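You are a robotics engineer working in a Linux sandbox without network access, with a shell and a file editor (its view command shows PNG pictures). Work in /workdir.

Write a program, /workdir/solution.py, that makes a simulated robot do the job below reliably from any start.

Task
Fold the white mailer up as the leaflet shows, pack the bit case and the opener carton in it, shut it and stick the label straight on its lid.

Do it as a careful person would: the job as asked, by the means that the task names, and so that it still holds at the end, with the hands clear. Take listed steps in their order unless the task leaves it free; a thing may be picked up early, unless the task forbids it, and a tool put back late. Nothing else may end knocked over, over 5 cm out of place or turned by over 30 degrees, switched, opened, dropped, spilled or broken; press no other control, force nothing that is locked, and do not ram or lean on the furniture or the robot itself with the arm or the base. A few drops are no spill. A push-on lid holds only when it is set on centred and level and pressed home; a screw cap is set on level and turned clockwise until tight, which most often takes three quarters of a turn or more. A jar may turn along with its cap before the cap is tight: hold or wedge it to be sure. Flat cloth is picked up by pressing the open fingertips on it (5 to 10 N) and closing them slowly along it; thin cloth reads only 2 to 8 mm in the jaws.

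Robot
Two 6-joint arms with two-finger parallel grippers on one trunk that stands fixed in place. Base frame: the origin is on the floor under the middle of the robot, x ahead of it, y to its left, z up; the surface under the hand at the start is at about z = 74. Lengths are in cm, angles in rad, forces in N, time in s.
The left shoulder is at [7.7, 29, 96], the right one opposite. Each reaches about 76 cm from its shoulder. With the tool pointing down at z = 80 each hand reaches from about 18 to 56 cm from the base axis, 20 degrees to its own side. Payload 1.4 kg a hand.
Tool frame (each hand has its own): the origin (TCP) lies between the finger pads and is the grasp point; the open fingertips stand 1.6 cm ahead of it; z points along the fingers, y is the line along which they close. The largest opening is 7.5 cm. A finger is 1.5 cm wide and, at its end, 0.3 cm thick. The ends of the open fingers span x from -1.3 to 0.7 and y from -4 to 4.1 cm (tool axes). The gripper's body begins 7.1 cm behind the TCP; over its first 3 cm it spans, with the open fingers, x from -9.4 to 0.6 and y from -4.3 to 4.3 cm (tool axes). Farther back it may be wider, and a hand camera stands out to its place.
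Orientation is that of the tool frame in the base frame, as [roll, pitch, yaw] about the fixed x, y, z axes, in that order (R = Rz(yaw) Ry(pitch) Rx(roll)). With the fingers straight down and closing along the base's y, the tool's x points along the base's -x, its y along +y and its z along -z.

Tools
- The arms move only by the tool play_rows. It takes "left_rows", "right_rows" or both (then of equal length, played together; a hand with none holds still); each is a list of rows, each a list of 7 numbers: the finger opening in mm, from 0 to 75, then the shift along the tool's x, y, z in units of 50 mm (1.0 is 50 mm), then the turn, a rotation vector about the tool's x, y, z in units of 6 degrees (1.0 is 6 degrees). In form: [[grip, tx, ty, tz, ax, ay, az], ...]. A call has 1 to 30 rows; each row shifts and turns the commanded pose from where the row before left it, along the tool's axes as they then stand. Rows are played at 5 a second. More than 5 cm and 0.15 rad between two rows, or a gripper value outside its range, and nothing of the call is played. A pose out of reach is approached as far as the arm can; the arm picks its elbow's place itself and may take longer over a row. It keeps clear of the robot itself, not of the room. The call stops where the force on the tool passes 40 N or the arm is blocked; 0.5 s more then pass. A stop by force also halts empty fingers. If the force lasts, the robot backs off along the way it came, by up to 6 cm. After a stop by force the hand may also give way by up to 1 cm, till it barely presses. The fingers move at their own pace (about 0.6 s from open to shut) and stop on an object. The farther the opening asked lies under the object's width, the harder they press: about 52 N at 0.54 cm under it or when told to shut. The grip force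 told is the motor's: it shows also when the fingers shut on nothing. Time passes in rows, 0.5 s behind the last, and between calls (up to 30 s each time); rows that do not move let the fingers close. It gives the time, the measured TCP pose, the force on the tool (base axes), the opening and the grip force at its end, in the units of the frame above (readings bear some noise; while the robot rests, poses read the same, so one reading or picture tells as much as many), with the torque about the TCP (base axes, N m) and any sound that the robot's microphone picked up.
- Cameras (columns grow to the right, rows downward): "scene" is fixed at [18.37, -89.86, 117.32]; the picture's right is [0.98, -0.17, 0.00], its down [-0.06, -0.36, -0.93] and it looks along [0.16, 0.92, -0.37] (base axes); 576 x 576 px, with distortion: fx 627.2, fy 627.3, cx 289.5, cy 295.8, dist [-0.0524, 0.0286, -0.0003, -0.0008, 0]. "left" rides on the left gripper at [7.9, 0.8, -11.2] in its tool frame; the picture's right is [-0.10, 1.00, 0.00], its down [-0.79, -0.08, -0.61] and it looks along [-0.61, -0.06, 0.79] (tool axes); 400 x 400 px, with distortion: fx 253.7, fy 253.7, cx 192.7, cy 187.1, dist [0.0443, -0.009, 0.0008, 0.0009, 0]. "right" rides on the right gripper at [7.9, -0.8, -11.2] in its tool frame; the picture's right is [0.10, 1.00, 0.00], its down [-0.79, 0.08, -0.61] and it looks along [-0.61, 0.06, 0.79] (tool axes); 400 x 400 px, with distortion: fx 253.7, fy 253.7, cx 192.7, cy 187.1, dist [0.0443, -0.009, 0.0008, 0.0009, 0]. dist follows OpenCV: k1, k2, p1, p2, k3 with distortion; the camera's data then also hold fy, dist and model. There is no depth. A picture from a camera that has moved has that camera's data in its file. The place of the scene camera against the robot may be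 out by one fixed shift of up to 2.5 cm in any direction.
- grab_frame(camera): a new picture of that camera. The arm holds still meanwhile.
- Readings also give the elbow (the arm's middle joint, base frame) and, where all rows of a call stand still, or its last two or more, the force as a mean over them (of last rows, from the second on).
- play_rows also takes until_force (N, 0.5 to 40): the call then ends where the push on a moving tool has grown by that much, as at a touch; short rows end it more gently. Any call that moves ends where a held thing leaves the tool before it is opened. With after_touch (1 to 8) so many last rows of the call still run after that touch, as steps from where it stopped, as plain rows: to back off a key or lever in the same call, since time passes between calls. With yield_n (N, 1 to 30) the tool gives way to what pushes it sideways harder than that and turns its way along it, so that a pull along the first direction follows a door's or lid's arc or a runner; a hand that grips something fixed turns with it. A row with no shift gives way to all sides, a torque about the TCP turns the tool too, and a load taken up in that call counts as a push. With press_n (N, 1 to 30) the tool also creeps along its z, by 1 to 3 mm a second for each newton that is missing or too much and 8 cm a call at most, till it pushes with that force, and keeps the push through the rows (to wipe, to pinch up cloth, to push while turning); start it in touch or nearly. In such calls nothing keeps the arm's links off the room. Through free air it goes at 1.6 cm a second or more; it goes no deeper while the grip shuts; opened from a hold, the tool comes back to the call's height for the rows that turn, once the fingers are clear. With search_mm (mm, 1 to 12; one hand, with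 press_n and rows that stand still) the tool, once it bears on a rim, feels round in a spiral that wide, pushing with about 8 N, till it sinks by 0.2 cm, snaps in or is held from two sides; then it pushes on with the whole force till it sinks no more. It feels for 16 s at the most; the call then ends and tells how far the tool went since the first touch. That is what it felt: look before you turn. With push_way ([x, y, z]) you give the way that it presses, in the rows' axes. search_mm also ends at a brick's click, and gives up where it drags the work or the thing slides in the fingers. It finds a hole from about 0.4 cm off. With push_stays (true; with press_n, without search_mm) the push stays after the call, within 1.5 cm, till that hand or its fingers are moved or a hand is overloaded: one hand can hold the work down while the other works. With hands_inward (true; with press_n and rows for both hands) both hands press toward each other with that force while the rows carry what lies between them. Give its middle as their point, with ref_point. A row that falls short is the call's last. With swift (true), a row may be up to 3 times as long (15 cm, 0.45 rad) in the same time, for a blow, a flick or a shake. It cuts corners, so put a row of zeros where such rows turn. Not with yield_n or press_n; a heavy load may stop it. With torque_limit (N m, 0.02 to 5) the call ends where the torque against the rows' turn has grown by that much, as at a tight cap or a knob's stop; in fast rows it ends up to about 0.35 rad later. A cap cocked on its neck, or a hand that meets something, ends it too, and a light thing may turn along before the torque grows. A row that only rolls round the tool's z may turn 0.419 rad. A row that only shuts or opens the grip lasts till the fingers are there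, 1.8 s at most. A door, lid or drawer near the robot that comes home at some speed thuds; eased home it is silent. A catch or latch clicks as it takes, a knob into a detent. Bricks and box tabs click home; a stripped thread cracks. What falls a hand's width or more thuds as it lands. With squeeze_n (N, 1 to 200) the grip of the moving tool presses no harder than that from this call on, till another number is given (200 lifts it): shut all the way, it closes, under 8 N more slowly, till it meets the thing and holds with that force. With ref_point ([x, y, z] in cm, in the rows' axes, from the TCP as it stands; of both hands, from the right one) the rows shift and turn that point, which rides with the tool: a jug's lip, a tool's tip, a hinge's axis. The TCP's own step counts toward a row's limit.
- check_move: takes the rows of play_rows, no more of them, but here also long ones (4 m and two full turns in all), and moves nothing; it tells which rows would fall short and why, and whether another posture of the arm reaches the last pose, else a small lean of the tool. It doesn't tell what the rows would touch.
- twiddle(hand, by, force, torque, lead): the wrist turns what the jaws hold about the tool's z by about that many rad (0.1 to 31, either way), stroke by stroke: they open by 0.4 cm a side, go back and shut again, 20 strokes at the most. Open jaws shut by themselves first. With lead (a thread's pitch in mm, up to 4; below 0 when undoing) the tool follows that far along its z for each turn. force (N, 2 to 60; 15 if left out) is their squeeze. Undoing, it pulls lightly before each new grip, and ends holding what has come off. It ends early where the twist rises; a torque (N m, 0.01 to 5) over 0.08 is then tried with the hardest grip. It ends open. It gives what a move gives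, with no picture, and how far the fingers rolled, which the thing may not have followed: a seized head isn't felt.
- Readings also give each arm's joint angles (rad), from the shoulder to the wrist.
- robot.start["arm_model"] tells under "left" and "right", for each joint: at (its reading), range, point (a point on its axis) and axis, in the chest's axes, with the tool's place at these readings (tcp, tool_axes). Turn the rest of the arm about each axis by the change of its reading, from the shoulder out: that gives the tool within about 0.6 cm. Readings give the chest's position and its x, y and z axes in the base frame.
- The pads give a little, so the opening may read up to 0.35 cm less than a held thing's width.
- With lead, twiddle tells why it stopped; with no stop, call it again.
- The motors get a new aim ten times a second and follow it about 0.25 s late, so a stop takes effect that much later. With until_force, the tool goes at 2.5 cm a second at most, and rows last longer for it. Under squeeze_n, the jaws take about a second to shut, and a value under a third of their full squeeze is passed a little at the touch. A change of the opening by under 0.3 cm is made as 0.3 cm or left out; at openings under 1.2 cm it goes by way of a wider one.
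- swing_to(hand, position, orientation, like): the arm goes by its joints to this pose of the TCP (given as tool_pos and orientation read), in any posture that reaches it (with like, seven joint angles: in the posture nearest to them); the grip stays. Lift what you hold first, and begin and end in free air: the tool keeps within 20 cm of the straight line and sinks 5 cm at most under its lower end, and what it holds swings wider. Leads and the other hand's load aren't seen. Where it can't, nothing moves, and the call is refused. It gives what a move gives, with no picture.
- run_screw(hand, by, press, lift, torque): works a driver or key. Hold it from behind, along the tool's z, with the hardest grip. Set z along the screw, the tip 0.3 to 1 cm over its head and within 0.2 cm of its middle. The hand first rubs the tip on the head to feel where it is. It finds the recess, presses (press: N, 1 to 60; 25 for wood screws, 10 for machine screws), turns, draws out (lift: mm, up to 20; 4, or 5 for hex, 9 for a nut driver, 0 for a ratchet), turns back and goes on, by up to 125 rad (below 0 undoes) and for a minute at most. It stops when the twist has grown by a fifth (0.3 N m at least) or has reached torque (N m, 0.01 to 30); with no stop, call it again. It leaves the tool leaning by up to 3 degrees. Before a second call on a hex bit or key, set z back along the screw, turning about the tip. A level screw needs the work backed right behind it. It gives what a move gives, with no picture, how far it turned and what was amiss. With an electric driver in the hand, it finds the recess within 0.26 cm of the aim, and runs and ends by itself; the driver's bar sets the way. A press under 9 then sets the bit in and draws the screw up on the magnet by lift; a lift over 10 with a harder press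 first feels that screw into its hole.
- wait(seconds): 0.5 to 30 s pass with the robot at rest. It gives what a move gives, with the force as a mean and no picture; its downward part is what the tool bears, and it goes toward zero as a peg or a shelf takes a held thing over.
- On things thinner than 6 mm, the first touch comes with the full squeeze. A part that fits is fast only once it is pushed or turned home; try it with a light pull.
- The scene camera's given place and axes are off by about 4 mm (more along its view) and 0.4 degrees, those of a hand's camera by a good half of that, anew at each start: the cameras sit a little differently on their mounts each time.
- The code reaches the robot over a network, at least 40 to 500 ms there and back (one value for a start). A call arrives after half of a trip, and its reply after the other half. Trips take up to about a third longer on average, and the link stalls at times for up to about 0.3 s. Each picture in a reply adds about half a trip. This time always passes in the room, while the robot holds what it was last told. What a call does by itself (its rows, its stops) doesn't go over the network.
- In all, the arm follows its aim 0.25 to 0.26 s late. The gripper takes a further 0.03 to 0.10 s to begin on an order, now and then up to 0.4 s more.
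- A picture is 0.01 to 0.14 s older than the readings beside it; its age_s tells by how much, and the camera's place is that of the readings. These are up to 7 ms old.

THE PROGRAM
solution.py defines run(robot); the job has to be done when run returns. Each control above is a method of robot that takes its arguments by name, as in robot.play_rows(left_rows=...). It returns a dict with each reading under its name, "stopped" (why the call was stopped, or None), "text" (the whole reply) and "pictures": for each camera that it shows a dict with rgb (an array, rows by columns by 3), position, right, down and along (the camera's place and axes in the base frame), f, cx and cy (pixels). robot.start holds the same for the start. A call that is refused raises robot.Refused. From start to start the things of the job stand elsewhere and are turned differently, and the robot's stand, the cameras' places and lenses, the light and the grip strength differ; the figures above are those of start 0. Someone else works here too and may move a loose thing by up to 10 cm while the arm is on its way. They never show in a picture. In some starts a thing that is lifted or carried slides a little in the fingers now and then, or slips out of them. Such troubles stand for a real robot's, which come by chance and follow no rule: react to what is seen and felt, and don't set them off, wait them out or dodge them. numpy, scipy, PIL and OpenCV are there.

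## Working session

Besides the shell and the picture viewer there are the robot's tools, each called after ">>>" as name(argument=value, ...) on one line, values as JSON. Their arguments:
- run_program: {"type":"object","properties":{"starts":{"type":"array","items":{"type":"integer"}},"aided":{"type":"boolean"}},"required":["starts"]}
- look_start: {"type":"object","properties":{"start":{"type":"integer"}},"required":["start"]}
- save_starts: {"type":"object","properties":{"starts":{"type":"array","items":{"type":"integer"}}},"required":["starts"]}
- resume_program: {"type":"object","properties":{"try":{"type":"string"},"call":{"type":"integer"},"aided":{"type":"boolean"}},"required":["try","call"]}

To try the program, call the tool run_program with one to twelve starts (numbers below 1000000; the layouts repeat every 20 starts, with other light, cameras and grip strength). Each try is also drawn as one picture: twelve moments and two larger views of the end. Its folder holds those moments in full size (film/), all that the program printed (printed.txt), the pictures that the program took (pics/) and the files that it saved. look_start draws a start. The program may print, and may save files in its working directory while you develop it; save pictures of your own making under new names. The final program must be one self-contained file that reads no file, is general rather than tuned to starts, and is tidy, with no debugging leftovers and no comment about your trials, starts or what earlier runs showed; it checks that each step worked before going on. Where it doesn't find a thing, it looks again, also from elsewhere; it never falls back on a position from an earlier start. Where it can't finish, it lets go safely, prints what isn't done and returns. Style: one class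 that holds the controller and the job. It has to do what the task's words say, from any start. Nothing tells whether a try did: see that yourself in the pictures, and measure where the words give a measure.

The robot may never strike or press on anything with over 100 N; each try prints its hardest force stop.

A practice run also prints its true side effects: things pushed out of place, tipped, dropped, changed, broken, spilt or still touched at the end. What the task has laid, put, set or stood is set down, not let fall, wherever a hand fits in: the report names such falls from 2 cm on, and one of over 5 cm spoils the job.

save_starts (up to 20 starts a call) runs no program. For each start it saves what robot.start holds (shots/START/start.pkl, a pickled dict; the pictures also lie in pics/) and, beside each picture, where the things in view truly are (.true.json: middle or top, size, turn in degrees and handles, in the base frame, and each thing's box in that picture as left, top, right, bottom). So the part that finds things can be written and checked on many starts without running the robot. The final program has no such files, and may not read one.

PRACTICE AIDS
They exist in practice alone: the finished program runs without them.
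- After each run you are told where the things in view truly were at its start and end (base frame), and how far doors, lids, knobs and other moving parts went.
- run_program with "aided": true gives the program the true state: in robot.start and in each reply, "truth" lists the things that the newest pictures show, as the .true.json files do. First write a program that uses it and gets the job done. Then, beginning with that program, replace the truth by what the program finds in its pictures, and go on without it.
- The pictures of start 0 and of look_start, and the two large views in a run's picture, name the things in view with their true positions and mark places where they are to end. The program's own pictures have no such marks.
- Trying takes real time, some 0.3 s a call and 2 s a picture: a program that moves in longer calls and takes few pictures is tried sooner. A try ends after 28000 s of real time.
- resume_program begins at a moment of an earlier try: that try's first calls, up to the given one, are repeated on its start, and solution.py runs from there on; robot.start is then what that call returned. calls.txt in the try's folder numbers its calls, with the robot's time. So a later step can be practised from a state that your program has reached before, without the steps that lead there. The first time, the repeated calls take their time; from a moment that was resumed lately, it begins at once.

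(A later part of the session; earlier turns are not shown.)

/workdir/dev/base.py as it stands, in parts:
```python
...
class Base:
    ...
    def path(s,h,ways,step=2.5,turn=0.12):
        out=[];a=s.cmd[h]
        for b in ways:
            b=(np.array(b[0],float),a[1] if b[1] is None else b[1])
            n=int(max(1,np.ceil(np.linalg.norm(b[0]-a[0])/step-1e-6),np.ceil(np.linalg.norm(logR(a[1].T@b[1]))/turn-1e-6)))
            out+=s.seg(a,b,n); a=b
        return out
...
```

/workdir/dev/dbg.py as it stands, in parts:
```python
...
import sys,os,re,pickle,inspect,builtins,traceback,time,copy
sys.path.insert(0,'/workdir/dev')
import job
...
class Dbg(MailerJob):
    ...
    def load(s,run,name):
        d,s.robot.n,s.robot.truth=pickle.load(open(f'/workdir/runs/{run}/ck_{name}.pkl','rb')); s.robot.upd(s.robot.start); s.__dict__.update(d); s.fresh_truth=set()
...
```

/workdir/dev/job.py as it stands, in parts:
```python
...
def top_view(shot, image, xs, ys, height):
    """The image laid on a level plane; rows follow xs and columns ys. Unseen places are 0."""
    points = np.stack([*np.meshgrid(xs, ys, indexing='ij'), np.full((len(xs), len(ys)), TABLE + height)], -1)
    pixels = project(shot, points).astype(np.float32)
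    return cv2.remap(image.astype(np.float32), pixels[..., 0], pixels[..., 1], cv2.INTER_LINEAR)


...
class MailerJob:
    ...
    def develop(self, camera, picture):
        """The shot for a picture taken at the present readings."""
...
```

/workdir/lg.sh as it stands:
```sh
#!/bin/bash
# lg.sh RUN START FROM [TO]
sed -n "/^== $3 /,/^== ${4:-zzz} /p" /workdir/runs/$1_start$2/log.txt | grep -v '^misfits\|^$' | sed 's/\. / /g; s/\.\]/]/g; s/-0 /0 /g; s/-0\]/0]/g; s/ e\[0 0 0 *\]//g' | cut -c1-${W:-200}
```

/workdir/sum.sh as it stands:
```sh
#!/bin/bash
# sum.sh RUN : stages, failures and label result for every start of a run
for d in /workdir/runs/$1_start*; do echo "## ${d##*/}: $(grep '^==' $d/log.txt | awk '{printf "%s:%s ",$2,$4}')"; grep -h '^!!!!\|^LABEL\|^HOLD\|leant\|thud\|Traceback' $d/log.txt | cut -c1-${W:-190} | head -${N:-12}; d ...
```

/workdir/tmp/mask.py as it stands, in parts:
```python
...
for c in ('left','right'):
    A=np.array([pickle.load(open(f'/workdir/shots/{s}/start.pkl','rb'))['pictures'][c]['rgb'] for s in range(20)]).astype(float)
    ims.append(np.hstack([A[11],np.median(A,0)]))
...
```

```bash
cd /workdir && N=4 ./sum.sh 123; echo; ./lg.sh 123 26 square front | head -70
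```

```text
## 123_start20: prepare:0 clear:19 end:251 
!!!! FAIL make room the opener carton was not found ['clear_table:1220']
!!!! FAIL make room the opener carton was not found ['clear_table:1220']
!!!! FAIL make room the opener carton was not found ['clear_table:1220']
!!!! FAIL make room the opener carton was not found ['clear_table:1220']
## 123_start21: prepare:0 clear:19 square:72 back:156 front:222 left:257 right:314 tuck:372 case:392 carton:420 wings:442 shut:547 peel:565 label:574 end:604 
!!!! FAIL make room the bit case has moved ['clear_table:1228', 'pick:1181', 'check:1176']
!!!! FAIL fold the wings the opener carton has slid under a wing ['fold_wings:1691']
HOLD [-2.5  0.  35. ] [-2.8 -0.3 37. ] pictures 1 true skew 34.7 [42.5, -7.7, 83.9] 22 [40.2 -9.1 10.9]
LABEL [-0.4 -1.8  6.4] -1.0 3
## 123_start22: prepare:0 clear:19 square:57 back:94 front:154 left:189 right:244 tuck:302 case:322 carton:350 wings:385 shut:417 peel:435 label:444 end:474 
!!!! FAIL make room the bit case has moved ['clear_table:1228', 'pick:1181', 'check:1176']
HOLD [-2.5  0.  15. ] [-2.6  0.2 13.4] pictures 1 true skew 13.3 [41.4, -7.4, 84.5] 23 [40.  -9.  11.3]
LABEL [-0.2 -2.   6.4] -0.8 3
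## 123_start23: prepare:0 clear:19 square:27 back:72 front:138 left:174 right:233 tuck:291 case:311 carton:339 wings:362 shut:394 peel:412 label:421 end:451 
HOLD [-2.5  0.  20. ] [-2.1  0.3 20.9] pictures 1 true skew 20.1 [41.6, -7.6, 84.4] 23 [40.1 -8.8 11.2]
LABEL [-0.1 -1.5  6.4] 0.1 3
## 123_start24: prepare:0 clear:19 square:27 back:72 front:133 left:168 right:223 tuck:309 case:353 carton:382 wings:405 shut:455 peel:473 label:482 end:512 
!!!! FAIL crease the tuck flap the right hand missed the tuck flap ['crease_tuck:1573']
HOLD [-2.5  0.  35. ] [-2.1 -0.1 33. ] pictures 1 true skew 31.7 [41.9, -8.0, 84.3] 22 [40.2 -8.9 11. ]
LABEL [-0.2 -2.   6.4] -1.3 3
## 123_start25: prepare:0 clear:19 square:57 back:94 front:160 left:195 right:249 tuck:329 case:349 carton:377 wings:412 shut:444 peel:462 label:471 end:501 
HOLD [-2.5  0.  55. ] [-2.4  0.2 53.8] pictures 1 true skew 52.7 [42.3, -9.2, 84.7] 21 [40.  -9.1 11.2]
LABEL [-0.8 -1.9  6.4] 1.1 3
## 123_start26: prepare:0 clear:19 square:27 back:64 end:158 
85 [123] raise_lid:1291 R[-5.3 -11. -2.3] e[-1.8 -4. -2.7] F[-1 0 3] o5.0 | box[ 6.  -9.8 32.7]t38 heard: thud, thud
!!!! FAIL fold the back wall the left hand missed the lid ['fold_back_wall:1339', 'raise_lid:1300']
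!!!! FAIL fold the back wall the left hand missed the lid ['fold_back_wall:1342', 'take_lid:1313']
!!!! FAIL fold the back wall the left hand missed the lid ['fold_back_wall:1342', 'take_lid:1313']
## 123_start27: prepare:0 clear:19 square:57 back:102 front:168 left:203 right:263 end:333 
!!!! FAIL fold the left side a move was stopped (stopped in row 1 (left hand): the force on the tool passed its limit at 43 N (the readings are from after the stop); the commanded pose is no
!!!! FAIL fold the right side a move was stopped (stopped in row 2 (left hand): the force on the tool passed its limit at 55 N (the readings are from after the stop); the commanded pose is n
!!!! FAIL fold the right side the side wall slipped from the fingers ['fold_side:1523', 'hold_by_side:1561']
!!!! FAIL fold the right side the left hand missed the side wall ['fold_side:1523', 'hold_by_side:1552']
## 123_start28: prepare:0 clear:19 square:59 back:112 front:178 left:213 right:268 tuck:327 case:347 carton:375 wings:397 shut:429 peel:447 label:456 end:486 
HOLD [-2.5  0.  25. ] [-2.4 -0.  25.9] pictures 1 true skew 23.4 [41.9, -7.9, 84.3] 23 [40.3 -9.2 11.2]
LABEL [-0.6 -1.9  6.4] 0.9 3
## 123_start29: prepare:0 clear:19 square:57 back:94 front:159 left:194 right:248 tuck:307 case:327 carton:355 wings:377 shut:409 peel:427 label:436 end:466 
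HOLD [-2.5  0.  10. ] [-2.6 -0.1 10. ] pictures 1 true skew 8.6 [41.1, -6.7, 83.9] 23 [39.9 -9.  10.9]
LABEL [ 0.3 -1.8  6.4] -0.2 3

== square call 27
28 [39] look_flat:1077 L[-0.7 21.3 14.7] e[0.3 0.3 -0.3] F[2 0 0] o7.5 R[-1 -21.1 15 ] e[0 -0.1 0 ] F[3 1 0] o7.5 
FLAT [41.6  2.1 -8.4] 
32 [42] slide:1243 L[3.5 11.7 2 ] e[0 -0.3 0.2] F[0 0 3] o0.0 R[3.6 -11.9 1.9] e[0.1 0.1 0.1] F[-1 -1 2] o0.0 
33 [44] slide:1245 L[3.5 11.8 0.3] e[0 -0.2 -0.3] F[-5 1 5] o0.0 R[3.4 -11.9 0.2] e[-0.1 0.1 -0.3] F[-3 -3 5] o0.0 
34 [48] slide:1246 L[-11.4 7.3 0.2] e[3.4 -0.2 -0.4] F[6 2 12] o0.0 R[-7.8 -14.8 0.2] e[3 1.5 -0.4] F[6 1 9] o0.0 | box[-11.6  -3.4   7 ]
35 [50] slide:1250 L[0.8 11.5 6.3] e[-2.3 0.6 -0.9] F[0 -1 -3] o0.0 R[1.3 -12.5 6.5] e[-2.1 -1 -0.7] F[0 0 -3] o0.0 | box[ 0.8  0.3 -1.4]
36 [51] look_flat:1077 L[-1.4 21.2 15.2] e[-0.4 0.2 0.2] F[2 0 1] o7.48 R[-1.6 -21.2 15.1] e[-0.6 -0.2 0.1] F[2 0 1] o7.5 
FLAT [29.2  0.4 -1.4] | box[0  -0.1  0 ]
40 [54] square_blank:1816 L[2.1 12.1 6.8] e[-0.4 0.1 -0.2] F[-5 1 1] o7.48 R[2.8 -11.9 6.7] e[-0.3 0 -0.3] F[-3 -2 0] o7.5 
43 [57] square_blank:1816 L[16.3 17.3 9.9] e[-0.1 -0.1 -0.1] F[-4 2 0] o7.48 R[17 -16.6 9.7] e[-0.3 0 -0.3] F[-5 -3 0] o7.5 
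47 [60] square_blank:1816 L[14.4 9.4 9.8] e[-0.2 0.1 -0.2] F[-4 0 0] o7.48 R[14.9 -8.8 9.7] e[-0.2 -0.2 -0.3] F[3 0 0] o7.5 
50 [64] square_blank:1816 L[-5.5 20.7 20.2] e[0.1 -0.2 0.2] F[0 -3 2] o7.48 R[-4.6 -21 20 ] e[0.1 0.1 0 ] F[0 -1 -1] o7.5 
53 [68] square_blank:1816 L[9.5 10.3 5.8] e[0 0.1 -0.2] F[-2 1 -1] o7.48 R[10.1 -9.8 5.9] e[0 0 -0.1] F[0 -2 2] o7.5 
56 [70] square_blank:1816 L[8.5 15.1 8.9] e[0 -0.1 -0.1] F[2 0 -3] o7.48 R[9.3 -14.6 9.1] e[0.1 0.1 0.1] F[1 2 -2] o7.5 
59 [74] square_blank:1816 L[9.5 7.3 10 ] e[-0.1 0.1 0 ] F[1 -1 -4] o7.48 R[10 -7 9.9] e[0 -0.2 -0.1] F[-1 -1 1] o7.5 
62 [77] square_blank:1816 L[-7.3 6.9 10.7] e[0.1 0 -0.3] F[3 0 -2] o7.48 R[-6.8 -7.3 10.7] e[0.2 -0.1 -0.3] F[3 0 -2] o7.5 
anchor (array([28.9,  0.4, -1.8]), array([29 ,  0.4, -1.3]))
left [-0.3 -0.1  0.4  2.2 -0.4 -3 ] [ 0.9 0  -1.2 -0.4  0.5  0.1  0   0.5 -0.4  0.2 0  0   0  -0.1  0.4 -0.3  0.3  0.4]
right [-0.3  0   0.2  1  -1.2 -2.2] [-0.7  0.1 -1.4 -0.3 -0.9 -0.1  0   0.6 -0.5 -0.4  0  0   0.1 -0.1  0.4  0.5 0  -0.3]
== back call 64
65 [87] look_flat:1077 L[-1 20.9 14.9] e[0 -0.1 -0.1] F[2 0 -1] o7.48 R[-1.2 -20.8 15.1] e[-0.2 0.2 0.1] F[1 1 0] o7.5 
FLAT [29   0.4 -1.4] 
69 [92] lift_wing:1271 L[18.3 12.1 2 ] e[-0.2 0 0.3] F[0 0 2] o4.47 
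70 [94] lift_wing:1273 R[15.5 1.7 2.2] e[0 -0.3 0.1] F[-3 -2 2] o0.0 
71 [96] lift_wing:1273 R[15.5 2.1 0.4] e[0 0.1 0.2] F[-1 -1 4] o0.0 | box[-0.1  0.1  0.3]
72 [97] lift_wing:1273 R[15.3 1.9 0 ] e[-0.2 -0.1 -0.4] F[0 -4 22] o0.0 
73 [99] lift_wing:1274 L[18.4 12.1 0.3] e[-0.1 0.1 0.5] F[-7 3 17] o4.47 
74 [101] lift_wing:1276 L[18.4 10.9 0.3] e[-0.1 2.2 -0.1] F[-5 10 9] o4.49 
75 [105] lift_wing:1277 L[18.4 12.8 5.2] e[-0.1 0 -0.3] F[4 -2 -1] o4.47 | Lwing 15
76 [107] lift_wing:1279 R[13.4 2 5.4] e[-0.1 0 -0.2] F[2 1 -2] o0.0 
77 [111] lift_wing:1281 L[-0.9 20.8 14.7] e[0.1 -0.2 -0.3] F[3 -2 0] o7.48 R[-1 -20.8 15.1] e[0 0.2 0.1] F[3 2 1] o7.5 
80 LOOK lift_wing:1282 [29.1 0.5 -1.2] w0.01 433/471 ERR [0.1 0 -0.2] 
81 [116] raise_lid:1289 L[15.8 14.7 5 ] e[-0.3 0 0 ] F[-1 1 3] o7.48 
82 [119] raise_lid:1291 R[-3.3 -7.1 2.2] e[0.2 -0.1 0 ] F[0 0 3] o5.0 
83 [121] raise_lid:1291 R[-3.5 -6.9 0.3] e[0 0.1 0.1] F[0 -1 0] o5.0 | box[-0.1  0   0.4]t13
84 [122] raise_lid:1291 R[-4.8 -9.7 -1.6] e[-1.3 -2.7 -1.9] F[0 1 1] o5.0 | box[-10.3  -4.4  36.9]t61
85 [123] raise_lid:1291 R[-5.3 -11 -2.3] e[-1.8 -4 -2.7] F[-1 0 3] o5.0 | box[ 6  -9.8 32.7]t38 heard: thud, thud
86 [126] raise_lid:1293 L[17.5 8.9 3.9] e[0 0 0.1] F[-3 0 3] o7.48 | box[  5.6 -10   22.7]t28
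87 [130] raise_lid:1294 L[10.4 8.8 10.9] e[0.1 0 0.1] F[2 0 -3] o7.48 | box[  5.6 -10   22.7]t28
88 [132] raise_lid:1295 | box[  5.6 -10   22.7]t28
89 [135] raise_lid:1296 L[17.1 5.8 4.6] e[-0.1 0.1 0.1] F[-2 0 3] o7.48 | box[  5.6 -10   22.7]t28
90 [140] raise_lid:1297 L[0.4 6.5 12.2] F[3 -1 -1] o7.48 | box[  5.6 -10   22.7]t27
91 [142] raise_lid:1299 L[1.7 6.5 12.4] e[0.1 0 0.1] F[-3 1 0] o4.98 | box[  5.6 -10   22.7]t27
92 [143] raise_lid:1299 L[3 6.6 12.4] e[0.1 0.1 0 ] F[-3 0 -1] o2.48 | box[  5.6 -10   22.7]t27
93 [144] raise_lid:1299 L[4.2 6.5 12.6] e[0.1 0 0.1] F[-4 1 0] o0.0 | box[  5.6 -10   22.7]t27
!!!! FAIL fold the back wall the left hand missed the lid ['fold_back_wall:1339', 'raise_lid:1300']
95 [146] back_out:1011 L[4.3 6.5 12.7] e[0 0 0.1] F[0 0 -1] o0.0 | box[  5.6 -10   22.7]t27
96 [147] back_out:1016 L[3.7 11.6 17.5] e[0.1 0.1 -0.1] F[-2 1 -1] o0.0 | box[  5.6 -10   22.7]t27
97 [149] back_out:1011 R[-5.4 -11 -2.5] e[-0.2 0 -0.1] F[0 0 2] o5.0 | box[  5.6 -10   22.7]t27
98 [151] back_out:1016 R[-5.2 -14.8 14.8] e[0 0 -0.2] F[1 0 -3] o5.0 | box[  5.6 -10   22.7]t27
99 [154] review:1860 L[-0.9 21 15.1] e[0.1 0 0.1] F[1 -2 1] o7.5 R[-1.1 -20.8 14.8] e[-0.1 0.2 -0.2] F[0 -1 -2] o7.5 | box[  5.6 -10   22.7]t27
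102 LOOK review:1861 [24 0.8 0.3] back97 w0.02 72/95 ERR [-10.5 10.5 -21.1] back+98
103 [158] take_lid:1311 L[3.6 17.6 14.5] e[0 0.1 0 ] F[1 1 -1] o7.5 | box[ 10.5 -10.5  21.1]t27
104 [160] take_lid:1312 L[3.5 6.4 12.4] e[-0.2 -0.1 -0.1] F[-2 2 0] o7.5 | box[ 10.5 -10.5  21.1]t27
105 [161] take_lid:1313 L[3.6 6.3 12.5] e[0 -0.2 0 ] F[-1 0 0] o0.0 | box[ 10.5 -10.5  21.1]t27
!!!! FAIL fold the back wall the left hand missed the lid ['fold_back_wall:1342', 'take_lid:1313']
107 [162] back_out:1011 L[3.6 6.3 12.5] e[-0.1 -0.1 0 ] F[-1 2 0] o0.0 | box[ 10.5 -10.5  21.1]t27
108 [164] back_out:1016 L[2.9 11.2 17.4] e[0 -0.1 -0.1] F[0 0 0] o0.0 | box[ 10.5 -10.5  21.1]t27
109 [165] back_out:1011 R[3.5 -21.1 14.9] F[0 0 0] o7.5 | box[ 10.5 -10.5  21.1]t27
110 [166] back_out:1016 R[2.5 -23.9 21.3] e[0 0 0.1] F[0 0 -2] o7.5 | box[ 10.5 -10.5  21.1]t27
111 [168] review:1860 L[-0.9 20.9 15 ] e[0.1 -0.1 0 ] F[0 -1 0] o7.5 R[-1.3 -21 15 ] e[-0.3 0 0 ] F[0 -1 1] o7.5 | box[ 10.5 -10.5  21.1]t27
114 LOOK review:1861 [23.1 0.7 0.7] back117 w0.03 85/102 ERR [-11.3 10.3 -20.7] back+118
115 [172] take_lid:1311 L[-0.5 17.7 13.1] e[-0.1 0.2 -0.1] F[-1 0 2] o7.5 | box[ 11.2 -10.4  20.7]t27
116 [175] take_lid:1312 L[-0.4 6.5 11.3] e[0.1 0 0.1] F[0 2 0] o7.5 | box[ 11.2 -10.4  20.7]t27
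117 [176] take_lid:1313 L[-0.3 6.5 11.3] e[0.2 0 0.1] F[-1 0 -1] o0.0 | box[ 11.2 -10.4  20.7]t27
!!!! FAIL fold the back wall the left hand missed the lid ['fold_back_wall:1342', 'take_lid:1313']
119 [177] back_out:1011 L[-0.2 6.5 11.5] e[0.1 0 0.1] F[1 -1 -2] o0.0 | box[ 11.2 -10.4  20.7]t27
120 [179] back_out:1016 L[-2.4 11.4 15.7] e[0.3 0 0.1] F[-1 -1 -3] o0.0 | box[ 11.2 -10.3  20.7]t27
121 [180] back_out:1011 R[-0.6 -20.9 15 ] F[0 0 0] o7.5 | box[ 11.2 -10.3  20.7]t27
```

View /workdir/runs/123_start26/film.png

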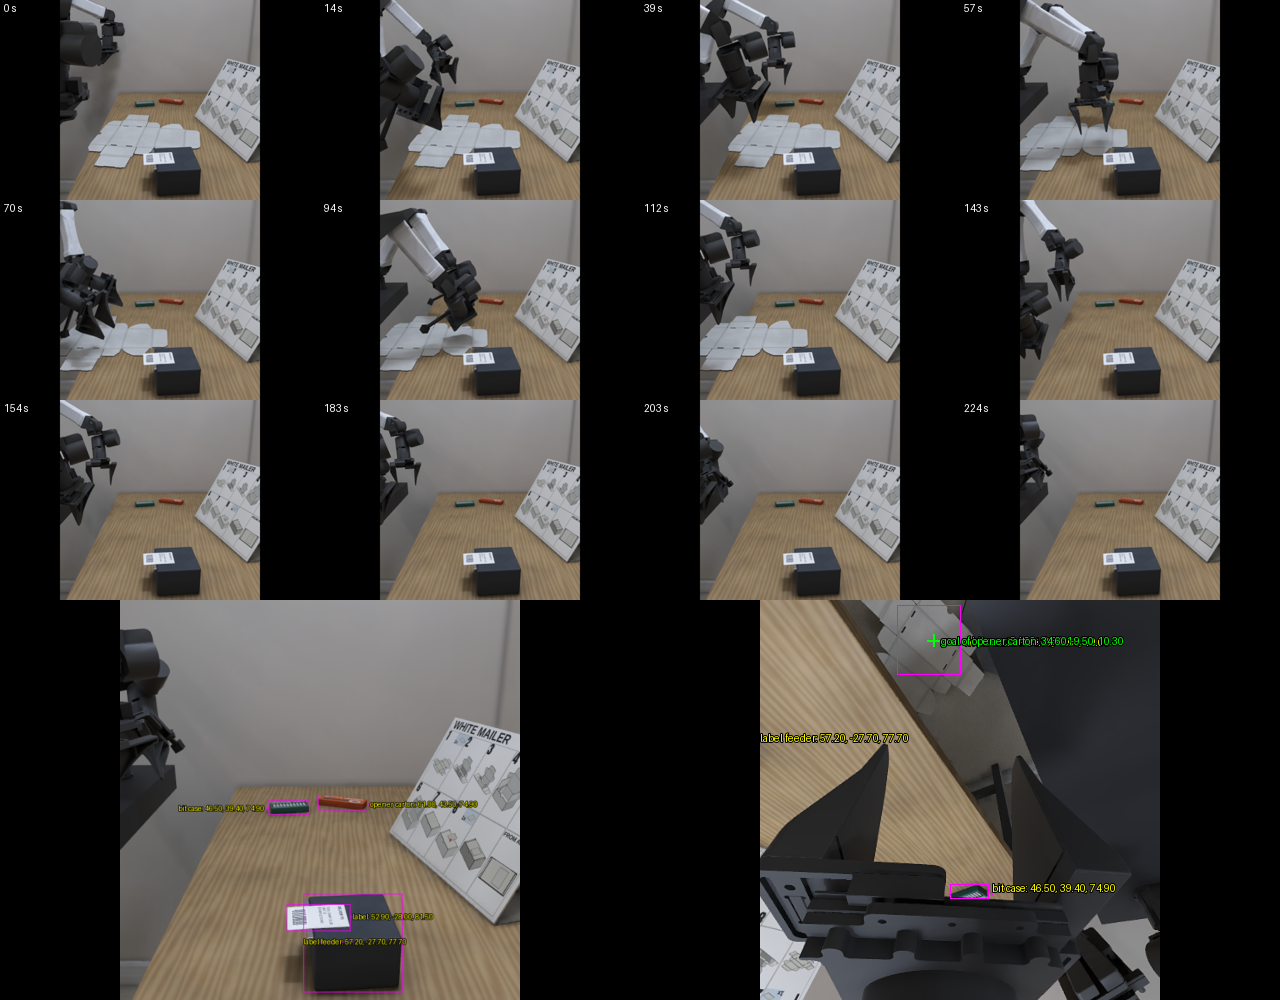

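```bash
cd /workdir && cat src/2_vision.py | sed -n 1,200p; ls shots | head -50
```

```text
# ---------------------------------------------------------------- pictures
# A shot is a picture's dict with the camera's place ('eye', 'axes') and maps of 'hue', 'green' and 'light',
# all three measured from the table's wood.

VIEW_CENTRE = vec(40, 0, 0)
ORANGE = -0.27


def project(shot, points):
    local = (points - shot['eye']) @ shot['axes']
    depth = np.maximum(local[..., 2], 1e-3)
    x, y = np.clip(local[..., 0] / depth, -2, 2), np.clip(local[..., 1] / depth, -2, 2)
    k1, k2, p1, p2, k3 = shot['dist']
    r2 = x * x + y * y
    radial = 1 + r2 * (k1 + r2 * (k2 + r2 * k3))
    return np.stack([shot['f'] * (x * radial + 2 * p1 * x * y + p2 * (r2 + 2 * x * x)) + shot['cx'],
                     shot['fy'] * (y * radial + 2 * p2 * x * y + p1 * (r2 + 2 * y * y)) + shot['cy']], -1)


def top_view(shot, image, xs, ys, height):
    """The image laid on a level plane; rows follow xs and columns ys. Unseen places are 0."""
    points = np.stack([*np.meshgrid(xs, ys, indexing='ij'), np.full((len(xs), len(ys)), TABLE + height)], -1)
    pixels = project(shot, points).astype(np.float32)
    return cv2.remap(image.astype(np.float32), pixels[..., 0], pixels[..., 1], cv2.INTER_LINEAR)


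def sample(image, pixels):
    return map_coordinates(image, [pixels[..., 1], pixels[..., 0]], order=1, cval=np.nan)


def shades(rgb):
    """Blueness, greenness and brightness, all logarithmic. Card is bluer than the table's wood."""
    smooth = cv2.GaussianBlur(rgb.astype(np.float32), (0, 0), 0.7) + 2
    return np.log(smooth[..., 2] / smooth[..., 0]), np.log(smooth[..., 1] / smooth[..., 0]), np.log(smooth.mean(2))


def wood_hue(shot, hue):
    """The hue of the table top, or None if too little of the table is in view."""
    xs, ys = np.arange(25, 60, 0.5), np.arange(-45, 45, 0.5)
    lit = top_view(shot, shot['light'], xs, ys, 0) > np.log(45)
    hues = top_view(shot, hue, xs, ys, 0)[lit]
    if len(hues) < 1000:
        return None
    return float(np.median(hues[hues < np.percentile(hues, 10) + 0.2]))


def card_votes(shot):
    """+1 where the picture shows card, -1 where it shows wood."""
    wood = (np.abs(shot['hue']) < 0.2) & (shot['light'] > -0.9)
    return ((shot['hue'] > 0.28) & (shot['light'] > -0.15)).astype(np.float32) - wood


def match_blank(shots, guess, span, turn):
    """The frame near the guess in which the flat blank best covers the card seen, and the cm² that agree."""
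    cell, half = 0.4, 32
    offsets = np.arange(-half - span, half + span, cell)
    votes = sum(top_view(shot, card_votes(shot), guess[0] + offsets, guess[1] + offsets, CARD) for shot in shots)
    best = (-np.inf, None)
    for yaw in guess[2] + np.arange(-turn, turn + 1, 2.0):
        blank = np.zeros((round(2 * half / cell),) * 2, np.uint8)
        for *_, outline in PANELS.values():
            corners = (outline @ rot_z(yaw)[:2, :2].T + half) / cell
            cv2.fillPoly(blank, [np.round(corners[:, ::-1] * 8).astype(np.int32)], 1, shift=3)
        template = 2 * blank.astype(np.float32) - cv2.dilate(blank, np.ones((11, 11), np.uint8))
        scores = cv2.matchTemplate(np.clip(votes, -1, 1), template, cv2.TM_CCORR) * cell ** 2
        row, column = np.unravel_index(scores.argmax(), scores.shape)
        if scores[row, column] > best[0]:
            best = scores[row, column], vec(guess[0] + row * cell - span, guess[1] + column * cell - span, yaw)
    return best[1], best[0]


def seen_from(shot, point, axes):
    """The shot as it would be if the plane through the point, with these axes, were the table at VIEW_CENTRE."""
    return dict(shot, eye=(shot['eye'] - point) @ axes + VIEW_CENTRE + TABLE * EZ, axes=axes.T @ shot['axes'])


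def disc(size):
    return cv2.getStructuringElement(cv2.MORPH_ELLIPSE, (size, size))


def patches(shot, mask, height, trim, bridge):
    """Frame, length and width of each patch that the mask makes on a level plane.

    Spurs under `trim` mm are cut off, and pieces less than `bridge` mm apart count as one.
    """
    xs, ys = np.arange(16, 72, 0.1), np.arange(-62, 62, 0.1)
    image = (top_view(shot, mask, xs, ys, height) > 0.5).astype(np.uint8)
    image = cv2.morphologyEx(image, cv2.MORPH_CLOSE, disc(9))
    cv2.fillPoly(image, cv2.findContours(image, cv2.RETR_EXTERNAL, cv2.CHAIN_APPROX_SIMPLE)[0], 1)
    image = cv2.morphologyEx(image, cv2.MORPH_OPEN, disc(trim))
    groups = cv2.connectedComponents(cv2.dilate(image, np.ones((bridge, bridge), np.uint8)))[1] * image
    found = []
    for group in np.flatnonzero(np.bincount(groups.ravel())[1:] > 500) + 1:
        (column, row), (wide, high), angle = cv2.minAreaRect(cv2.findNonZero((groups == group).astype(np.uint8)))
        frame = vec(xs[0] + row / 10, ys[0] + column / 10, wrap(90 * (wide > high) - angle, 180))
        found.append((frame, vec(max(wide, high), min(wide, high)) / 10 + 0.1))
    return found


def block(shot, frame, outline, level, thickness):
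    """Frame, length and width of the block that shows this outline on its middle plane.

    The outline is made by the top edges that face away from the camera and the bottom edges that face it.
    """
    eye = to_frame(frame, shot['eye'])
    edges = np.outer((1, -1), outline / 2) - eye[:2]
    edges *= (eye[2] - level - thickness * (edges * [[1], [-1]] > 0)) / (eye[2] - level - thickness / 2)
    return vec(*to_base(frame, (*eye[:2] + edges.mean(0), 0))[:2], frame[2]), edges[0] - edges[1]


def spot(shot, name, level=0):
    """The frame in which the shot shows the thing, and by how much its size there is off; None if unseen."""
    size = SIZES[name]
    if name == 'label':
        paper = (shot['hue'] > 0.2) & (shot['light'] > 0)
        feeder = (shot['hue'] > 0.35) & (np.abs(shot['light'] + 0.75) < 0.6)
        found = [patch for patch in patches(shot, paper, level, 31 if level else 9, 1) if not level
                 or top_view(shot, feeder, *(patch[0][:2, None] + np.arange(-7, 8)), level).mean() > 0.15]
    else:
        mask = (shot['green'] > 0.3 if name == 'bit case' else shot['green'] < ORANGE) & (shot['light'] > -1.8)
        found = [block(shot, *patch, level, size[2]) for patch in patches(shot, mask, level + size[2] / 2, 3, 45)]
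    return min(((frame, np.abs(seen - size[:2]).max()) for frame, seen in found),
               key=lambda choice: choice[1], default=None)


def carton_offset(shots, box):
    """How far left of the middle the opener carton lies in the box; 0 unless the shots show both its ends."""
    size, ys = SIZES['opener carton'], np.arange(-8.5, 8.5, 0.1)
    top = np.broadcast_arrays(np.arange(-4, 4, 0.1)[:, None], ys, LEVELS['opener carton'] + size[2])
    points = to_base(box, np.stack(top, -1))
    seen = ys[np.any([(sample(shot['green'], project(shot, points)) < ORANGE).sum(0) > 8 for shot in shots], 0)]
    return (seen[0] + seen[-1]) / 2 if len(seen) and seen[-1] - seen[0] > size[0] - 1.2 else 0


# ---------------------------------------------------------------- fitting the mailer's edges to pictures
# A state gives the box frame ('x', 'y', 'yaw') and the angle of each panel that is folded.

def borders(outline):
    """Start, direction, length and outward normal of each side of a clockwise outline."""
    sides = np.roll(outline, -1, 0) - outline
    lengths = np.linalg.norm(sides, axis=1)
    directions = sides / lengths[:, None]
    return outline, directions, lengths, directions[:, ::-1] * (-1, 1)


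def inside(outline, points):
    starts, _, _, normals = borders(outline)
    return (points @ normals.T <= (starts * normals).sum(1)).all(1)


def rim_samples():
    """Points along the panels' borders in the flat blank: place, outward normal, panel, cut edge or crease."""
    rows = []
    for index, (*_, outline) in enumerate(PANELS.values()):
        for start, direction, length, normal in zip(*borders(outline)):
            count = int(length / 0.55) if length > 1 else 0
            rows += [(*(start + direction * length * (i + 0.5) / count), *normal, index) for i in range(count)]
    rows = np.array([row for row in rows if row[0] > -11.5 or abs(row[1]) > 1.4])
    beyond = rows[:, :2] + 0.1 * rows[:, 2:4]
    cut = ~np.any([inside(outline, beyond) for *_, outline in PANELS.values()], axis=0)
    return (np.c_[rows[:, :2], np.full(len(rows), CARD / 2)], np.c_[rows[:, 2:4], np.zeros(len(rows))],
            rows[:, 4].astype(int), cut)


RIM_POINTS, RIM_NORMALS, RIM_PANEL, RIM_CUT = rim_samples()


def frame_of(state):
    return vec(state['x'], state['y'], state['yaw'])


def placed_panels(state):
    """Turns and shifts from the flat blank to the base frame, in the order of PANELS."""
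    turn, poses = rot_z(state['yaw']), panel_poses(state).values()
    return np.array([turn @ pose[0] for pose in poses]), to_base(frame_of(state), [pose[1] for pose in poses])


def first_card(placed, eye, points):
    """How far along the line from the eye to each point the first panel is met (1 at the point)."""
    nearest = np.full(len(points), np.inf)
    for (*_, outline), turn, shift in zip(PANELS.values(), *placed):
        start, rays = (eye - shift) @ turn, (points - eye) @ turn
        part = (CARD / 2 - start[2]) / np.where(np.abs(rays[:, 2]) < 1e-9, 1e-9, rays[:, 2])
        met = (part > 0) & inside(outline, start[:2] + part[:, None] * rays[:, :2])
        nearest = np.where(met, np.minimum(nearest, part), nearest)
    return nearest


def visible_rim(state, shot):
    """The rim samples where the shot should show card ending: points, outward normals and panels."""
    placed = turns, shifts = placed_panels(state)
    turn = turns[RIM_PANEL]
    middles = np.einsum('nij,nj->ni', turn, RIM_POINTS) + shifts[RIM_PANEL]
    normals = np.einsum('nij,nj->ni', turn, RIM_NORMALS)
    sights = shot['eye'] - middles
    distances = np.linalg.norm(sights, axis=1)
    sights /= distances[:, None]
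    facing = (turn[:, :, 2] * sights).sum(1)
    points = middles + turn[:, :, 2] * np.sign(facing)[:, None] * CARD / 2
    across = normals - sights * (normals * sights).sum(1)[:, None]
0
1
10
11
12
13
14
15
16
17
18
19
2
3
4
5
6
7
8
9
```

```bash
cd /workdir && sed -n 200,421p src/2_vision.py; sed -n 1,135p src/1_geometry.py
```

```text
    across = normals - sights * (normals * sights).sum(1)[:, None]
    across /= np.linalg.norm(across, axis=1)[:, None]
    unhidden = first_card(placed, shot['eye'], points - 0.1 * across) > 1 - 0.15 / distances
    outermost = np.isinf(first_card(placed, shot['eye'], points + 0.4 * across))
    edge_shows = RIM_CUT & ((normals * sights).sum(1) * CARD * shot['f'] / distances > 0.8)
    keep = unhidden & (outermost | edge_shows) & (np.abs(facing) > 0.12)
    return points[keep], normals[keep], np.cross(turn[:, :, 2], normals)[keep], RIM_PANEL[keep]


def image_normals(shot, points, normals, tangents):
    """Pixels of the points, and the unit vectors that lead straight out over the edge in the picture."""
    pixels = project(shot, points)
    along = project(shot, points + 0.05 * tangents) - pixels
    out = along[:, ::-1] * (1, -1) / np.maximum(np.linalg.norm(along, axis=1), 1e-9)[:, None]
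    return pixels, out * np.sign(((project(shot, points + 0.05 * normals) - pixels) * out).sum(1))[:, None]


def find_edges(shot, pixels, out, reach):
    """How far out from each pixel card ends, within reach; NaN where no such edge is seen."""
    offsets = np.arange(-reach - 2, reach + 2.1, 0.25)
    along = out[:, ::-1] * (1, -1)
    lines = pixels[:, None, None] + offsets[:, None, None] * out[:, None, None] \
        + vec(-1, 0, 1)[:, None] * along[:, None, None]
    hue, light = sample(shot['hue'], lines).mean(2), sample(shot['light'], lines).mean(2)
    drop = hue[:, 4:-12] - hue[:, 12:-4] + 0.5 * np.abs(light[:, 4:-12] - light[:, 12:-4])
    card = (hue[:, :-16] > 0.15) & (light[:, :-16] > -0.7)
    ends = (hue[:, :-16] - np.minimum(hue[:, 12:-4], hue[:, 16:]) > 0.1) & (light[:, 16:] > -1.2)
    peaks = (drop >= np.roll(drop, 1, 1)) & (drop > np.roll(drop, -1, 1)) & (drop > 0.1)
    peaks[:, [0, -1]] = False
    merit = np.where(card & ends & peaks, np.minimum(drop, 0.3) * (1 - 0.5 * np.abs(offsets[8:-8]) / reach), 0)
    return np.where(merit.max(1) > 0, offsets[8:-8][merit.argmax(1)], np.nan)


def levers(state, names, points, panels):
    """How each point moves per unit of each named value of the state."""
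    turns, shifts = placed_panels(state)
    order = list(PANELS)
    moves = []
    for name in names:
        if name in ('x', 'y'):
            moves.append(np.tile(EX if name == 'x' else EY, (len(points), 1)))
        elif name == 'yaw':
            moves.append(np.radians(np.cross(EZ, points - to_base(frame_of(state), ORIGIN))))
        else:
            index, (_, point, direction, _) = order.index(name), PANELS[name]
            carried = np.isin(panels, [order.index(panel) for panel in borne_by(name)])
            crease = turns[index] @ point + shifts[index]
            moves.append(np.radians(np.cross(turns[index] @ direction, points - crease)) * carried[:, None])
    return np.reshape(moves, (len(names), len(points), 3))


def borne_by(name):
    return [name] + [panel for child in PANELS if PANELS[child][0] == name for panel in borne_by(child)]


def fit_edges(shots, state, prior, spreads, camera_spread, reaches):
    """Adjust the values named in spreads, and the shots' cameras, till the mailer's rim lies on the edges seen.

    Returns the state, its covariance (the named values, then shift and turn of each camera)
    and, for each sample that found an edge, how many pixels it is left off by.
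    """
    state, names = dict(state), list(spreads)
    sigma = np.r_[[spreads[name] for name in names], np.tile(np.repeat(camera_spread, 3), len(shots))]
    moved = np.r_[[state[name] - prior[name] for name in names], np.zeros(6 * len(shots))]
    for reach in reaches:
        slopes, misses = [], []
        for number, shot in enumerate(shots):
            points, normals, tangents, panels = visible_rim(state, shot)
            pixels, out = image_normals(shot, points, normals, tangents)
            miss = find_edges(shot, pixels, out, reach)
            found = np.isfinite(miss)
            points, pixels, out = points[found], pixels[found], out[found]
            gradient = np.stack([((project(shot, points + 0.01 * axis) - pixels) * out).sum(1) / 0.01
                                 for axis in np.eye(3)], 1)
            block, first = np.zeros((len(points), len(sigma))), len(names) + 6 * number
            block[:, :len(names)] = (levers(state, names, points, panels[found]) * gradient).sum(2).T
            block[:, first:first + 6] = np.c_[-gradient, np.cross(gradient, points - shot['eye'])]
            slopes.append(block)
            misses.append(miss[found])
        slopes, misses, step = np.vstack(slopes), np.concatenate(misses), np.zeros(len(sigma))
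        for _ in range(5):
            weights = 1 / (1 + ((misses - slopes @ step) / max(0.6, reach / 4)) ** 2)
            normal = slopes.T @ (slopes * weights[:, None]) + np.diag(sigma ** -2)
            step = np.linalg.solve(normal, slopes.T @ (weights * misses) - moved / sigma ** 2)
        moved += step
        for name, change in zip(names, step):
            state[name] += change
        for shot, change in zip(shots, step[len(names):].reshape(-1, 6)):
            shot['eye'], shot['axes'] = shot['eye'] + change[:3], rotation(change[3:]) @ shot['axes']
    return state, np.linalg.inv(normal), misses - slopes @ step


def flat_state(frame):
    return dict(dict.fromkeys(PANELS, 0.0), x=frame[0], y=frame[1], yaw=frame[2])


def mailer_corners(state):
    turns, shifts = placed_panels(state)
    return [outline @ turn[:, :2].T + shift for (*_, outline), turn, shift in zip(PANELS.values(), turns, shifts)]


def table_votes(shot):
    """A small picture that is +1 where card hides the table and -1 where wood is seen."""
    rows, columns = np.indices(shot['hue'].shape)
    rays = np.stack([columns - shot['cx'], rows - shot['cy'], np.full(rows.shape, shot['f'])], -1) @ shot['axes'].T
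    ground = shot['eye'] + rays * (TABLE - shot['eye'][2]) / np.minimum(rays[..., 2:], -1e-3)
    card = (np.abs(ground[..., :2] - (39, 0)) < (18, 50)).all(2) & (shot['hue'] > 0.15) & (shot['light'] > -0.7)
    wood = (np.abs(shot['hue'] + 0.06) < 0.16) & (shot['light'] > -1)
    return cv2.resize(card.astype(np.float32) - wood, None, fx=0.25, fy=0.25, interpolation=cv2.INTER_AREA)


def match_outline(shots, prior, spreads, doubts):
    """The state in which the mailer covers most card and least wood, and how much of what it covers is wood."""
    corners = np.vstack(mailer_corners(prior))
    views = [(shot, table_votes(shot)) for shot in shots if ((corners - shot['eye']) @ shot['axes'][:, 2]).min() > 5]
    cuts = np.cumsum([len(outline) for *_, outline in PANELS.values()])[:-1]

    def covered(state):
        points, found = np.vstack(mailer_corners(state)), []
        for shot, votes in views:
            mask = np.zeros(votes.shape, np.uint8)
            for outline in np.split((4 * project(shot, points) - 6).astype(np.int32), cuts):
                cv2.fillConvexPoly(mask, outline, 1, shift=4)
            found.append(votes[mask > 0])
        return np.concatenate(found)

    def merit(state):
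        return covered(state).sum() - 8 * sum(np.log1p(((state[name] - prior[name]) / spread) ** 2)
                                              for name, spread in spreads.items())

    def best_of(state, choices):
        others = [dict(state, **dict(zip(choices, values))) for values in itertools.product(*choices.values())]
        return max([state] + others, key=merit)

    shifts = np.arange(-9, 10, 3)
    best = best_of(prior, {'x': prior['x'] + shifts, 'y': prior['y'] + shifts, 'yaw': prior['yaw'] + vec(-15, 0, 15)})
    for scale in (2, 1, 1, 0.5, 0.5, 0.25, 0.25):
        if scale >= 1:
            best = best_of(best, doubts)
        for name, spread in spreads.items():
            best = best_of(best, {name: best[name] + scale * spread * vec(-2, -1, 1, 2)})
    return best, (covered(best) < 0).mean()


def fit_mailer(shots, prior, doubts):
    """The state that the shots show, or None if they are unclear. Doubts lists far angles that folds may have."""
    def loose(name):
        side = LEFT if name == 'front' else name.split()[0]
        locked = prior['lid'] > 82 or (prior.get(f'{side} inner', 0) > 90 and 'wing' not in name)
        return name in doubts or (prior[name] and not locked)

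    spreads = {'x': 1, 'y': 1, 'yaw': 2.5, **{name: 6 for name in PANELS if loose(name)}}
    rough, wood = match_outline(shots, prior, spreads, doubts)
    prior = {name: rough[name] if name in ('x', 'y', 'yaw') or abs(rough[name] - value) > 15 else value
             for name, value in prior.items()}
    state, _, misses = fit_edges(shots, rough, prior, spreads, (0.15, 0.005), (8, 5, 3, 2))
    return state if wood < 0.2 and (np.abs(misses) < 0.7).sum() > max(40, 0.55 * len(misses)) else None


def locate_camera(shot, guess):
    """The camera's place and axes in the flat blank's frame, and their covariance; None if the fit is poor."""
    frame, _ = match_blank([shot], guess, 12, 12)
    shot = dict(shot, eye=to_frame(frame, shot['eye']) + TABLE * EZ, axes=rot_z(-frame[2]) @ shot['axes'])
    state = flat_state(ORIGIN)
    _, covariance, misses = fit_edges([shot], state, state, {}, (3, 0.15), (12, 8, 5, 3, 2, 2))
    if (np.abs(misses) < 0.7).sum() < max(40, 0.7 * len(misses)):
        return None
    return shot['eye'] - TABLE * EZ, shot['axes'], covariance


# ---------------------------------------------------------------- calibration

SCENE_SPREAD = np.r_[[1.5] * 3, [0.01] * 3]
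POSE_SCATTER = np.diag(np.r_[[0.07] * 3, [0.003] * 3] ** 2)


def camera_pose(mount, errors):
    """Place and axes of a camera, from its mount as read with a picture and the errors of what carries it."""
    if mount['camera'] == 'scene':
        return mount['eye'] + errors[:3], rotation(errors[3:]) @ mount['axes']
    tcp, axes = true_pose(mount['camera'], mount['joints'], mount['torques'], errors)
    return tcp + axes @ (mount['eye'] + errors[6:9]), axes @ rotation(errors[9:12]) @ mount['axes']


def calibrate(sightings, errors, frames):
    """The errors of the arms and cameras, and the blank's frames, that best explain the sightings.

    A sighting is (mount, index of the frame, result of locate_camera). Also returns each one's misfit.
    """
    spreads = {LEFT: ERROR_SPREAD, RIGHT: ERROR_SPREAD, 'scene': SCENE_SPREAD}
    sigma = np.concatenate(list(spreads.values()))
    cuts = np.cumsum([len(spread) for spread in spreads.values()])
    whiteners = [np.linalg.inv(np.linalg.cholesky(seen[2] + POSE_SCATTER)) for *_, seen in sightings]

    def unpack(x):
        return dict(zip(spreads, np.split(x[:cuts[-1]] * sigma, cuts))), x[cuts[-1]:].reshape(-1, 3)

    def misfits(x):
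        errors, frames = unpack(x)
        rows = []
        for (mount, index, seen), whitener in zip(sightings, whiteners):
            eye, axes = camera_pose(mount, errors[mount['camera']])
            turn = rotation_vector(rot_z(-frames[index][2]) @ axes @ seen[1].T)
            rows.append(whitener @ np.r_[to_frame(frames[index], eye) - seen[0], turn])
        return np.array(rows)

    x = np.r_[np.concatenate([errors[camera] for camera in spreads]) / sigma, np.ravel(frames)]
    pull = np.diag(np.r_[np.ones(cuts[-1]), np.full(3 * len(frames), 1e-3)])
    centre = np.r_[np.zeros(cuts[-1]), np.ravel(frames)]
    for _ in range(3):
        start, base = x, misfits(x)
        slopes = np.stack([(misfits(x + 1e-3 * unit) - base) / 1e-3 for unit in np.eye(len(x))], -1)
        weights = np.ones(len(base))
        for _ in range(10):
            weighted = (slopes * weights[:, None, None]).reshape(-1, len(x)).T
            x = start - np.linalg.solve(weighted @ slopes.reshape(-1, len(x)) + pull,
                                        weighted @ base.ravel() + pull @ (start - centre))
            misfit = np.linalg.norm(base + slopes @ (x - start), axis=1)
            weights = 1 / (1 + (misfit / 5) ** 2) ** 2
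    return *unpack(x), misfit


"""Fold a roll-end mailer, pack it, shut it and label it, with two arms.

Lengths are in cm and angles in degrees; joint angles and rotation vectors are in rad.
A frame is (x, y, yaw) on the table top. The box frame lies under the middle of the mailer's floor,
with X towards the lid and Y to the left.
A way is a fingertip pose: (position, tool axes) or (position, tool axes, force to exert).
"""
import itertools

import cv2
import numpy as np
from scipy.ndimage import map_coordinates
from scipy.optimize import least_squares
from scipy.spatial.transform import Rotation

LEFT, RIGHT = HANDS = ('left', 'right')
SIDE = {LEFT: 1, RIGHT: -1}
OTHER = {LEFT: RIGHT, RIGHT: LEFT}
TABLE = 74.0
ORIGIN = np.zeros(3)
EX, EY, EZ = np.eye(3)


# ---------------------------------------------------------------- rotations and frames

def vec(*values):
    return np.array(values, float)


def sin(angle):
    return np.sin(np.radians(angle))


def cos(angle):
    return np.cos(np.radians(angle))


def rotation(vector):
    return cv2.Rodrigues(np.array(vector, float))[0]


def rotation_vector(matrix):
    return Rotation.from_matrix(matrix).as_rotvec()


def rot_x(angle):
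    return rotation(EX * np.radians(angle))


def rot_y(angle):
    return rotation(EY * np.radians(angle))


def rot_z(angle):
    return rotation(EZ * np.radians(angle))


def wrap(angle, period=360):
    return (angle + period / 2) % period - period / 2


def to_base(frame, points):
    return np.asarray(points, float) @ rot_z(frame[2]).T + (frame[0], frame[1], TABLE)


def to_frame(frame, points):
    return (np.asarray(points, float) - (frame[0], frame[1], TABLE)) @ rot_z(frame[2])


def way_to_base(frame, way):
    turn = rot_z(frame[2])
    return to_base(frame, way[0]), turn @ way[1], turn @ (way[2] if len(way) > 2 else ORIGIN)


def blend(a, b, part):
    """The pose, with its force if it has one, that lies the given part of the way from a to b."""
    axes = a[1] @ rotation(part * rotation_vector(a[1].T @ b[1]))
    return (a[0] + part * (b[0] - a[0]), axes, *(f + part * (g - f) for f, g in zip(a[2:], b[2:])))


def gap(a, b):
    """Distance and turn (rad) between two poses."""
    return np.linalg.norm(b[0] - a[0]), np.linalg.norm(rotation_vector(a[1].T @ b[1]))


# ---------------------------------------------------------------- the arms

DOWN = np.diag([-1.0, 1.0, -1.0])
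TIP = vec(0, 0, 1.6)
WRIST_TO_TCP = vec(4.405, 0, 16.63)
JOINT_RANGE = np.array([[-2.583, 3.019], [-1.536, 2.059], [0.035, 3.054],
                        [-1.536, 1.536], [0.035, 3.107], [-2.059, 2.059]])
JOINT_STIFFNESS = vec(200, 300, 250, 30, 15, 15)    # N m / rad
LINK_MASS = vec(1.4, 1.0, 0.45, 0.4, 0.6)           # kg
JOINT_SAG = vec(0, 0.0007, 0.0006, 0.009, 0.014, 0.002)     # rad / N m, unseen by the motors
# The shift by which an arm makes up for the zero errors of its three wrist joints: fixed part, then per rad.
WRIST_TRIM = np.array([[0.5, 23, -4.6, -0.6], [-0.4, 0.6, -13.2, 4], [0.1, -3.4, 1.1, 0.6]])
# Spread of an arm's errors: joint zeros, camera shift and turn, sag per N m, base shift and turn.
ERROR_SPREAD = np.r_[np.radians([0.5, 0.5, 0.5, 3.5, 2, 2.5]), [0.2] * 3, [0.003] * 3,
                     [0.0005] * 3, [0.004] * 3, [0.35] * 3, [0.006] * 3]


def shoulder(hand):
    return vec(6, 30 * SIDE[hand], 96)


def forward(hand, q):
    """TCP, tool axes, and a point and the direction of each joint's axis."""
    side = SIDE[hand]
    swing = rotation(-side * q[0] * EZ)
    upper = swing @ rotation(q[1] * EY)
    lower = swing @ rotation((q[1] + q[2] - np.pi / 2) * EY)
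    link = swing @ rotation((q[1] + q[2] + q[3] - np.pi) * EY)
    wrist = link @ rotation(side * (q[4] - np.pi / 2) * EX)
    axes = wrist @ rotation(side * q[5] * EZ) @ DOWN
    points = np.cumsum([shoulder(hand), 2 * swing[:, 0], 26.4 * upper[:, 2], lower @ (24.5, 0, 6),
                        -7.4 * link[:, 2], ORIGIN], axis=0)
    directions = np.array([-side * EZ, *[swing[:, 1]] * 3, side * link[:, 0], side * wrist[:, 2]])
    return points[5] + axes @ WRIST_TO_TCP, axes, points, directions


def inverse(hand, tcp, axes):
    """Joint angles for a pose, and how far they stay from the nearest limit (negative: out of reach)."""
    side = SIDE[hand]
    wrist = tcp - axes @ WRIST_TO_TCP - shoulder(hand)
    swing = np.arctan2(wrist[1], wrist[0])
    m = rotation(-swing * EZ) @ axes @ DOWN
    pitch = np.arctan2(m[0, 2], m[2, 2])
    out = np.hypot(wrist[0], wrist[1]) - 2 + 7.4 * np.sin(pitch)
    up = wrist[2] + 7.4 * np.cos(pitch)
    upper, lower = 26.4, np.hypot(24.5, 6)
    stretch = (out ** 2 + up ** 2 - upper ** 2 - lower ** 2) / (2 * upper * lower)
    bend = np.arccos(np.clip(stretch, -1, 1))
    lift = np.arctan2(out, up) - np.arctan2(lower * np.sin(bend), upper + lower * np.cos(bend))
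    elbow = bend - np.arctan2(24.5, 6) + np.pi / 2
```

```bash
cd /workdir/tmp && cat > edge0.py <<'E'
import sys,pickle,json,glob
sys.path.insert(0,'/workdir/dev')
from job import *
class R: pass
tiles=[]
for s in range(20):
    st=pickle.load(open(f'/workdir/shots/{s}/start.pkl','rb')); r=R(); r.start=st; j=MailerJob(r)
    sh=j.develop('scene',st['pictures']['scene'])
    xs,ys=np.arange(80,5,-0.3),np.arange(55,-55,-0.35)
    im=np.stack([top_view(sh,sh['rgb'][...,c],xs,ys,0) for c in range(3)],-1).astype(np.uint8).copy()
    for x in (10,20,30,60,70): cv2.line(im,(0,int((80-x)/0.3)),(im.shape[1],int((80-x)/0.3)),(0,255,255) if x==20 else (255,0,0),1)
    cv2.putText(im,str(s),(3,18),0,0.6,(255,255,0),2); tiles.append(im)
out=np.vstack([np.hstack(tiles[i:i+5]) for i in range(0,20,5)])
cv2.imwrite('edges.png',out[...,::-1]); print(out.shape)
E
python3 edge0.py
```

```text
(1000, 1575, 3)
```

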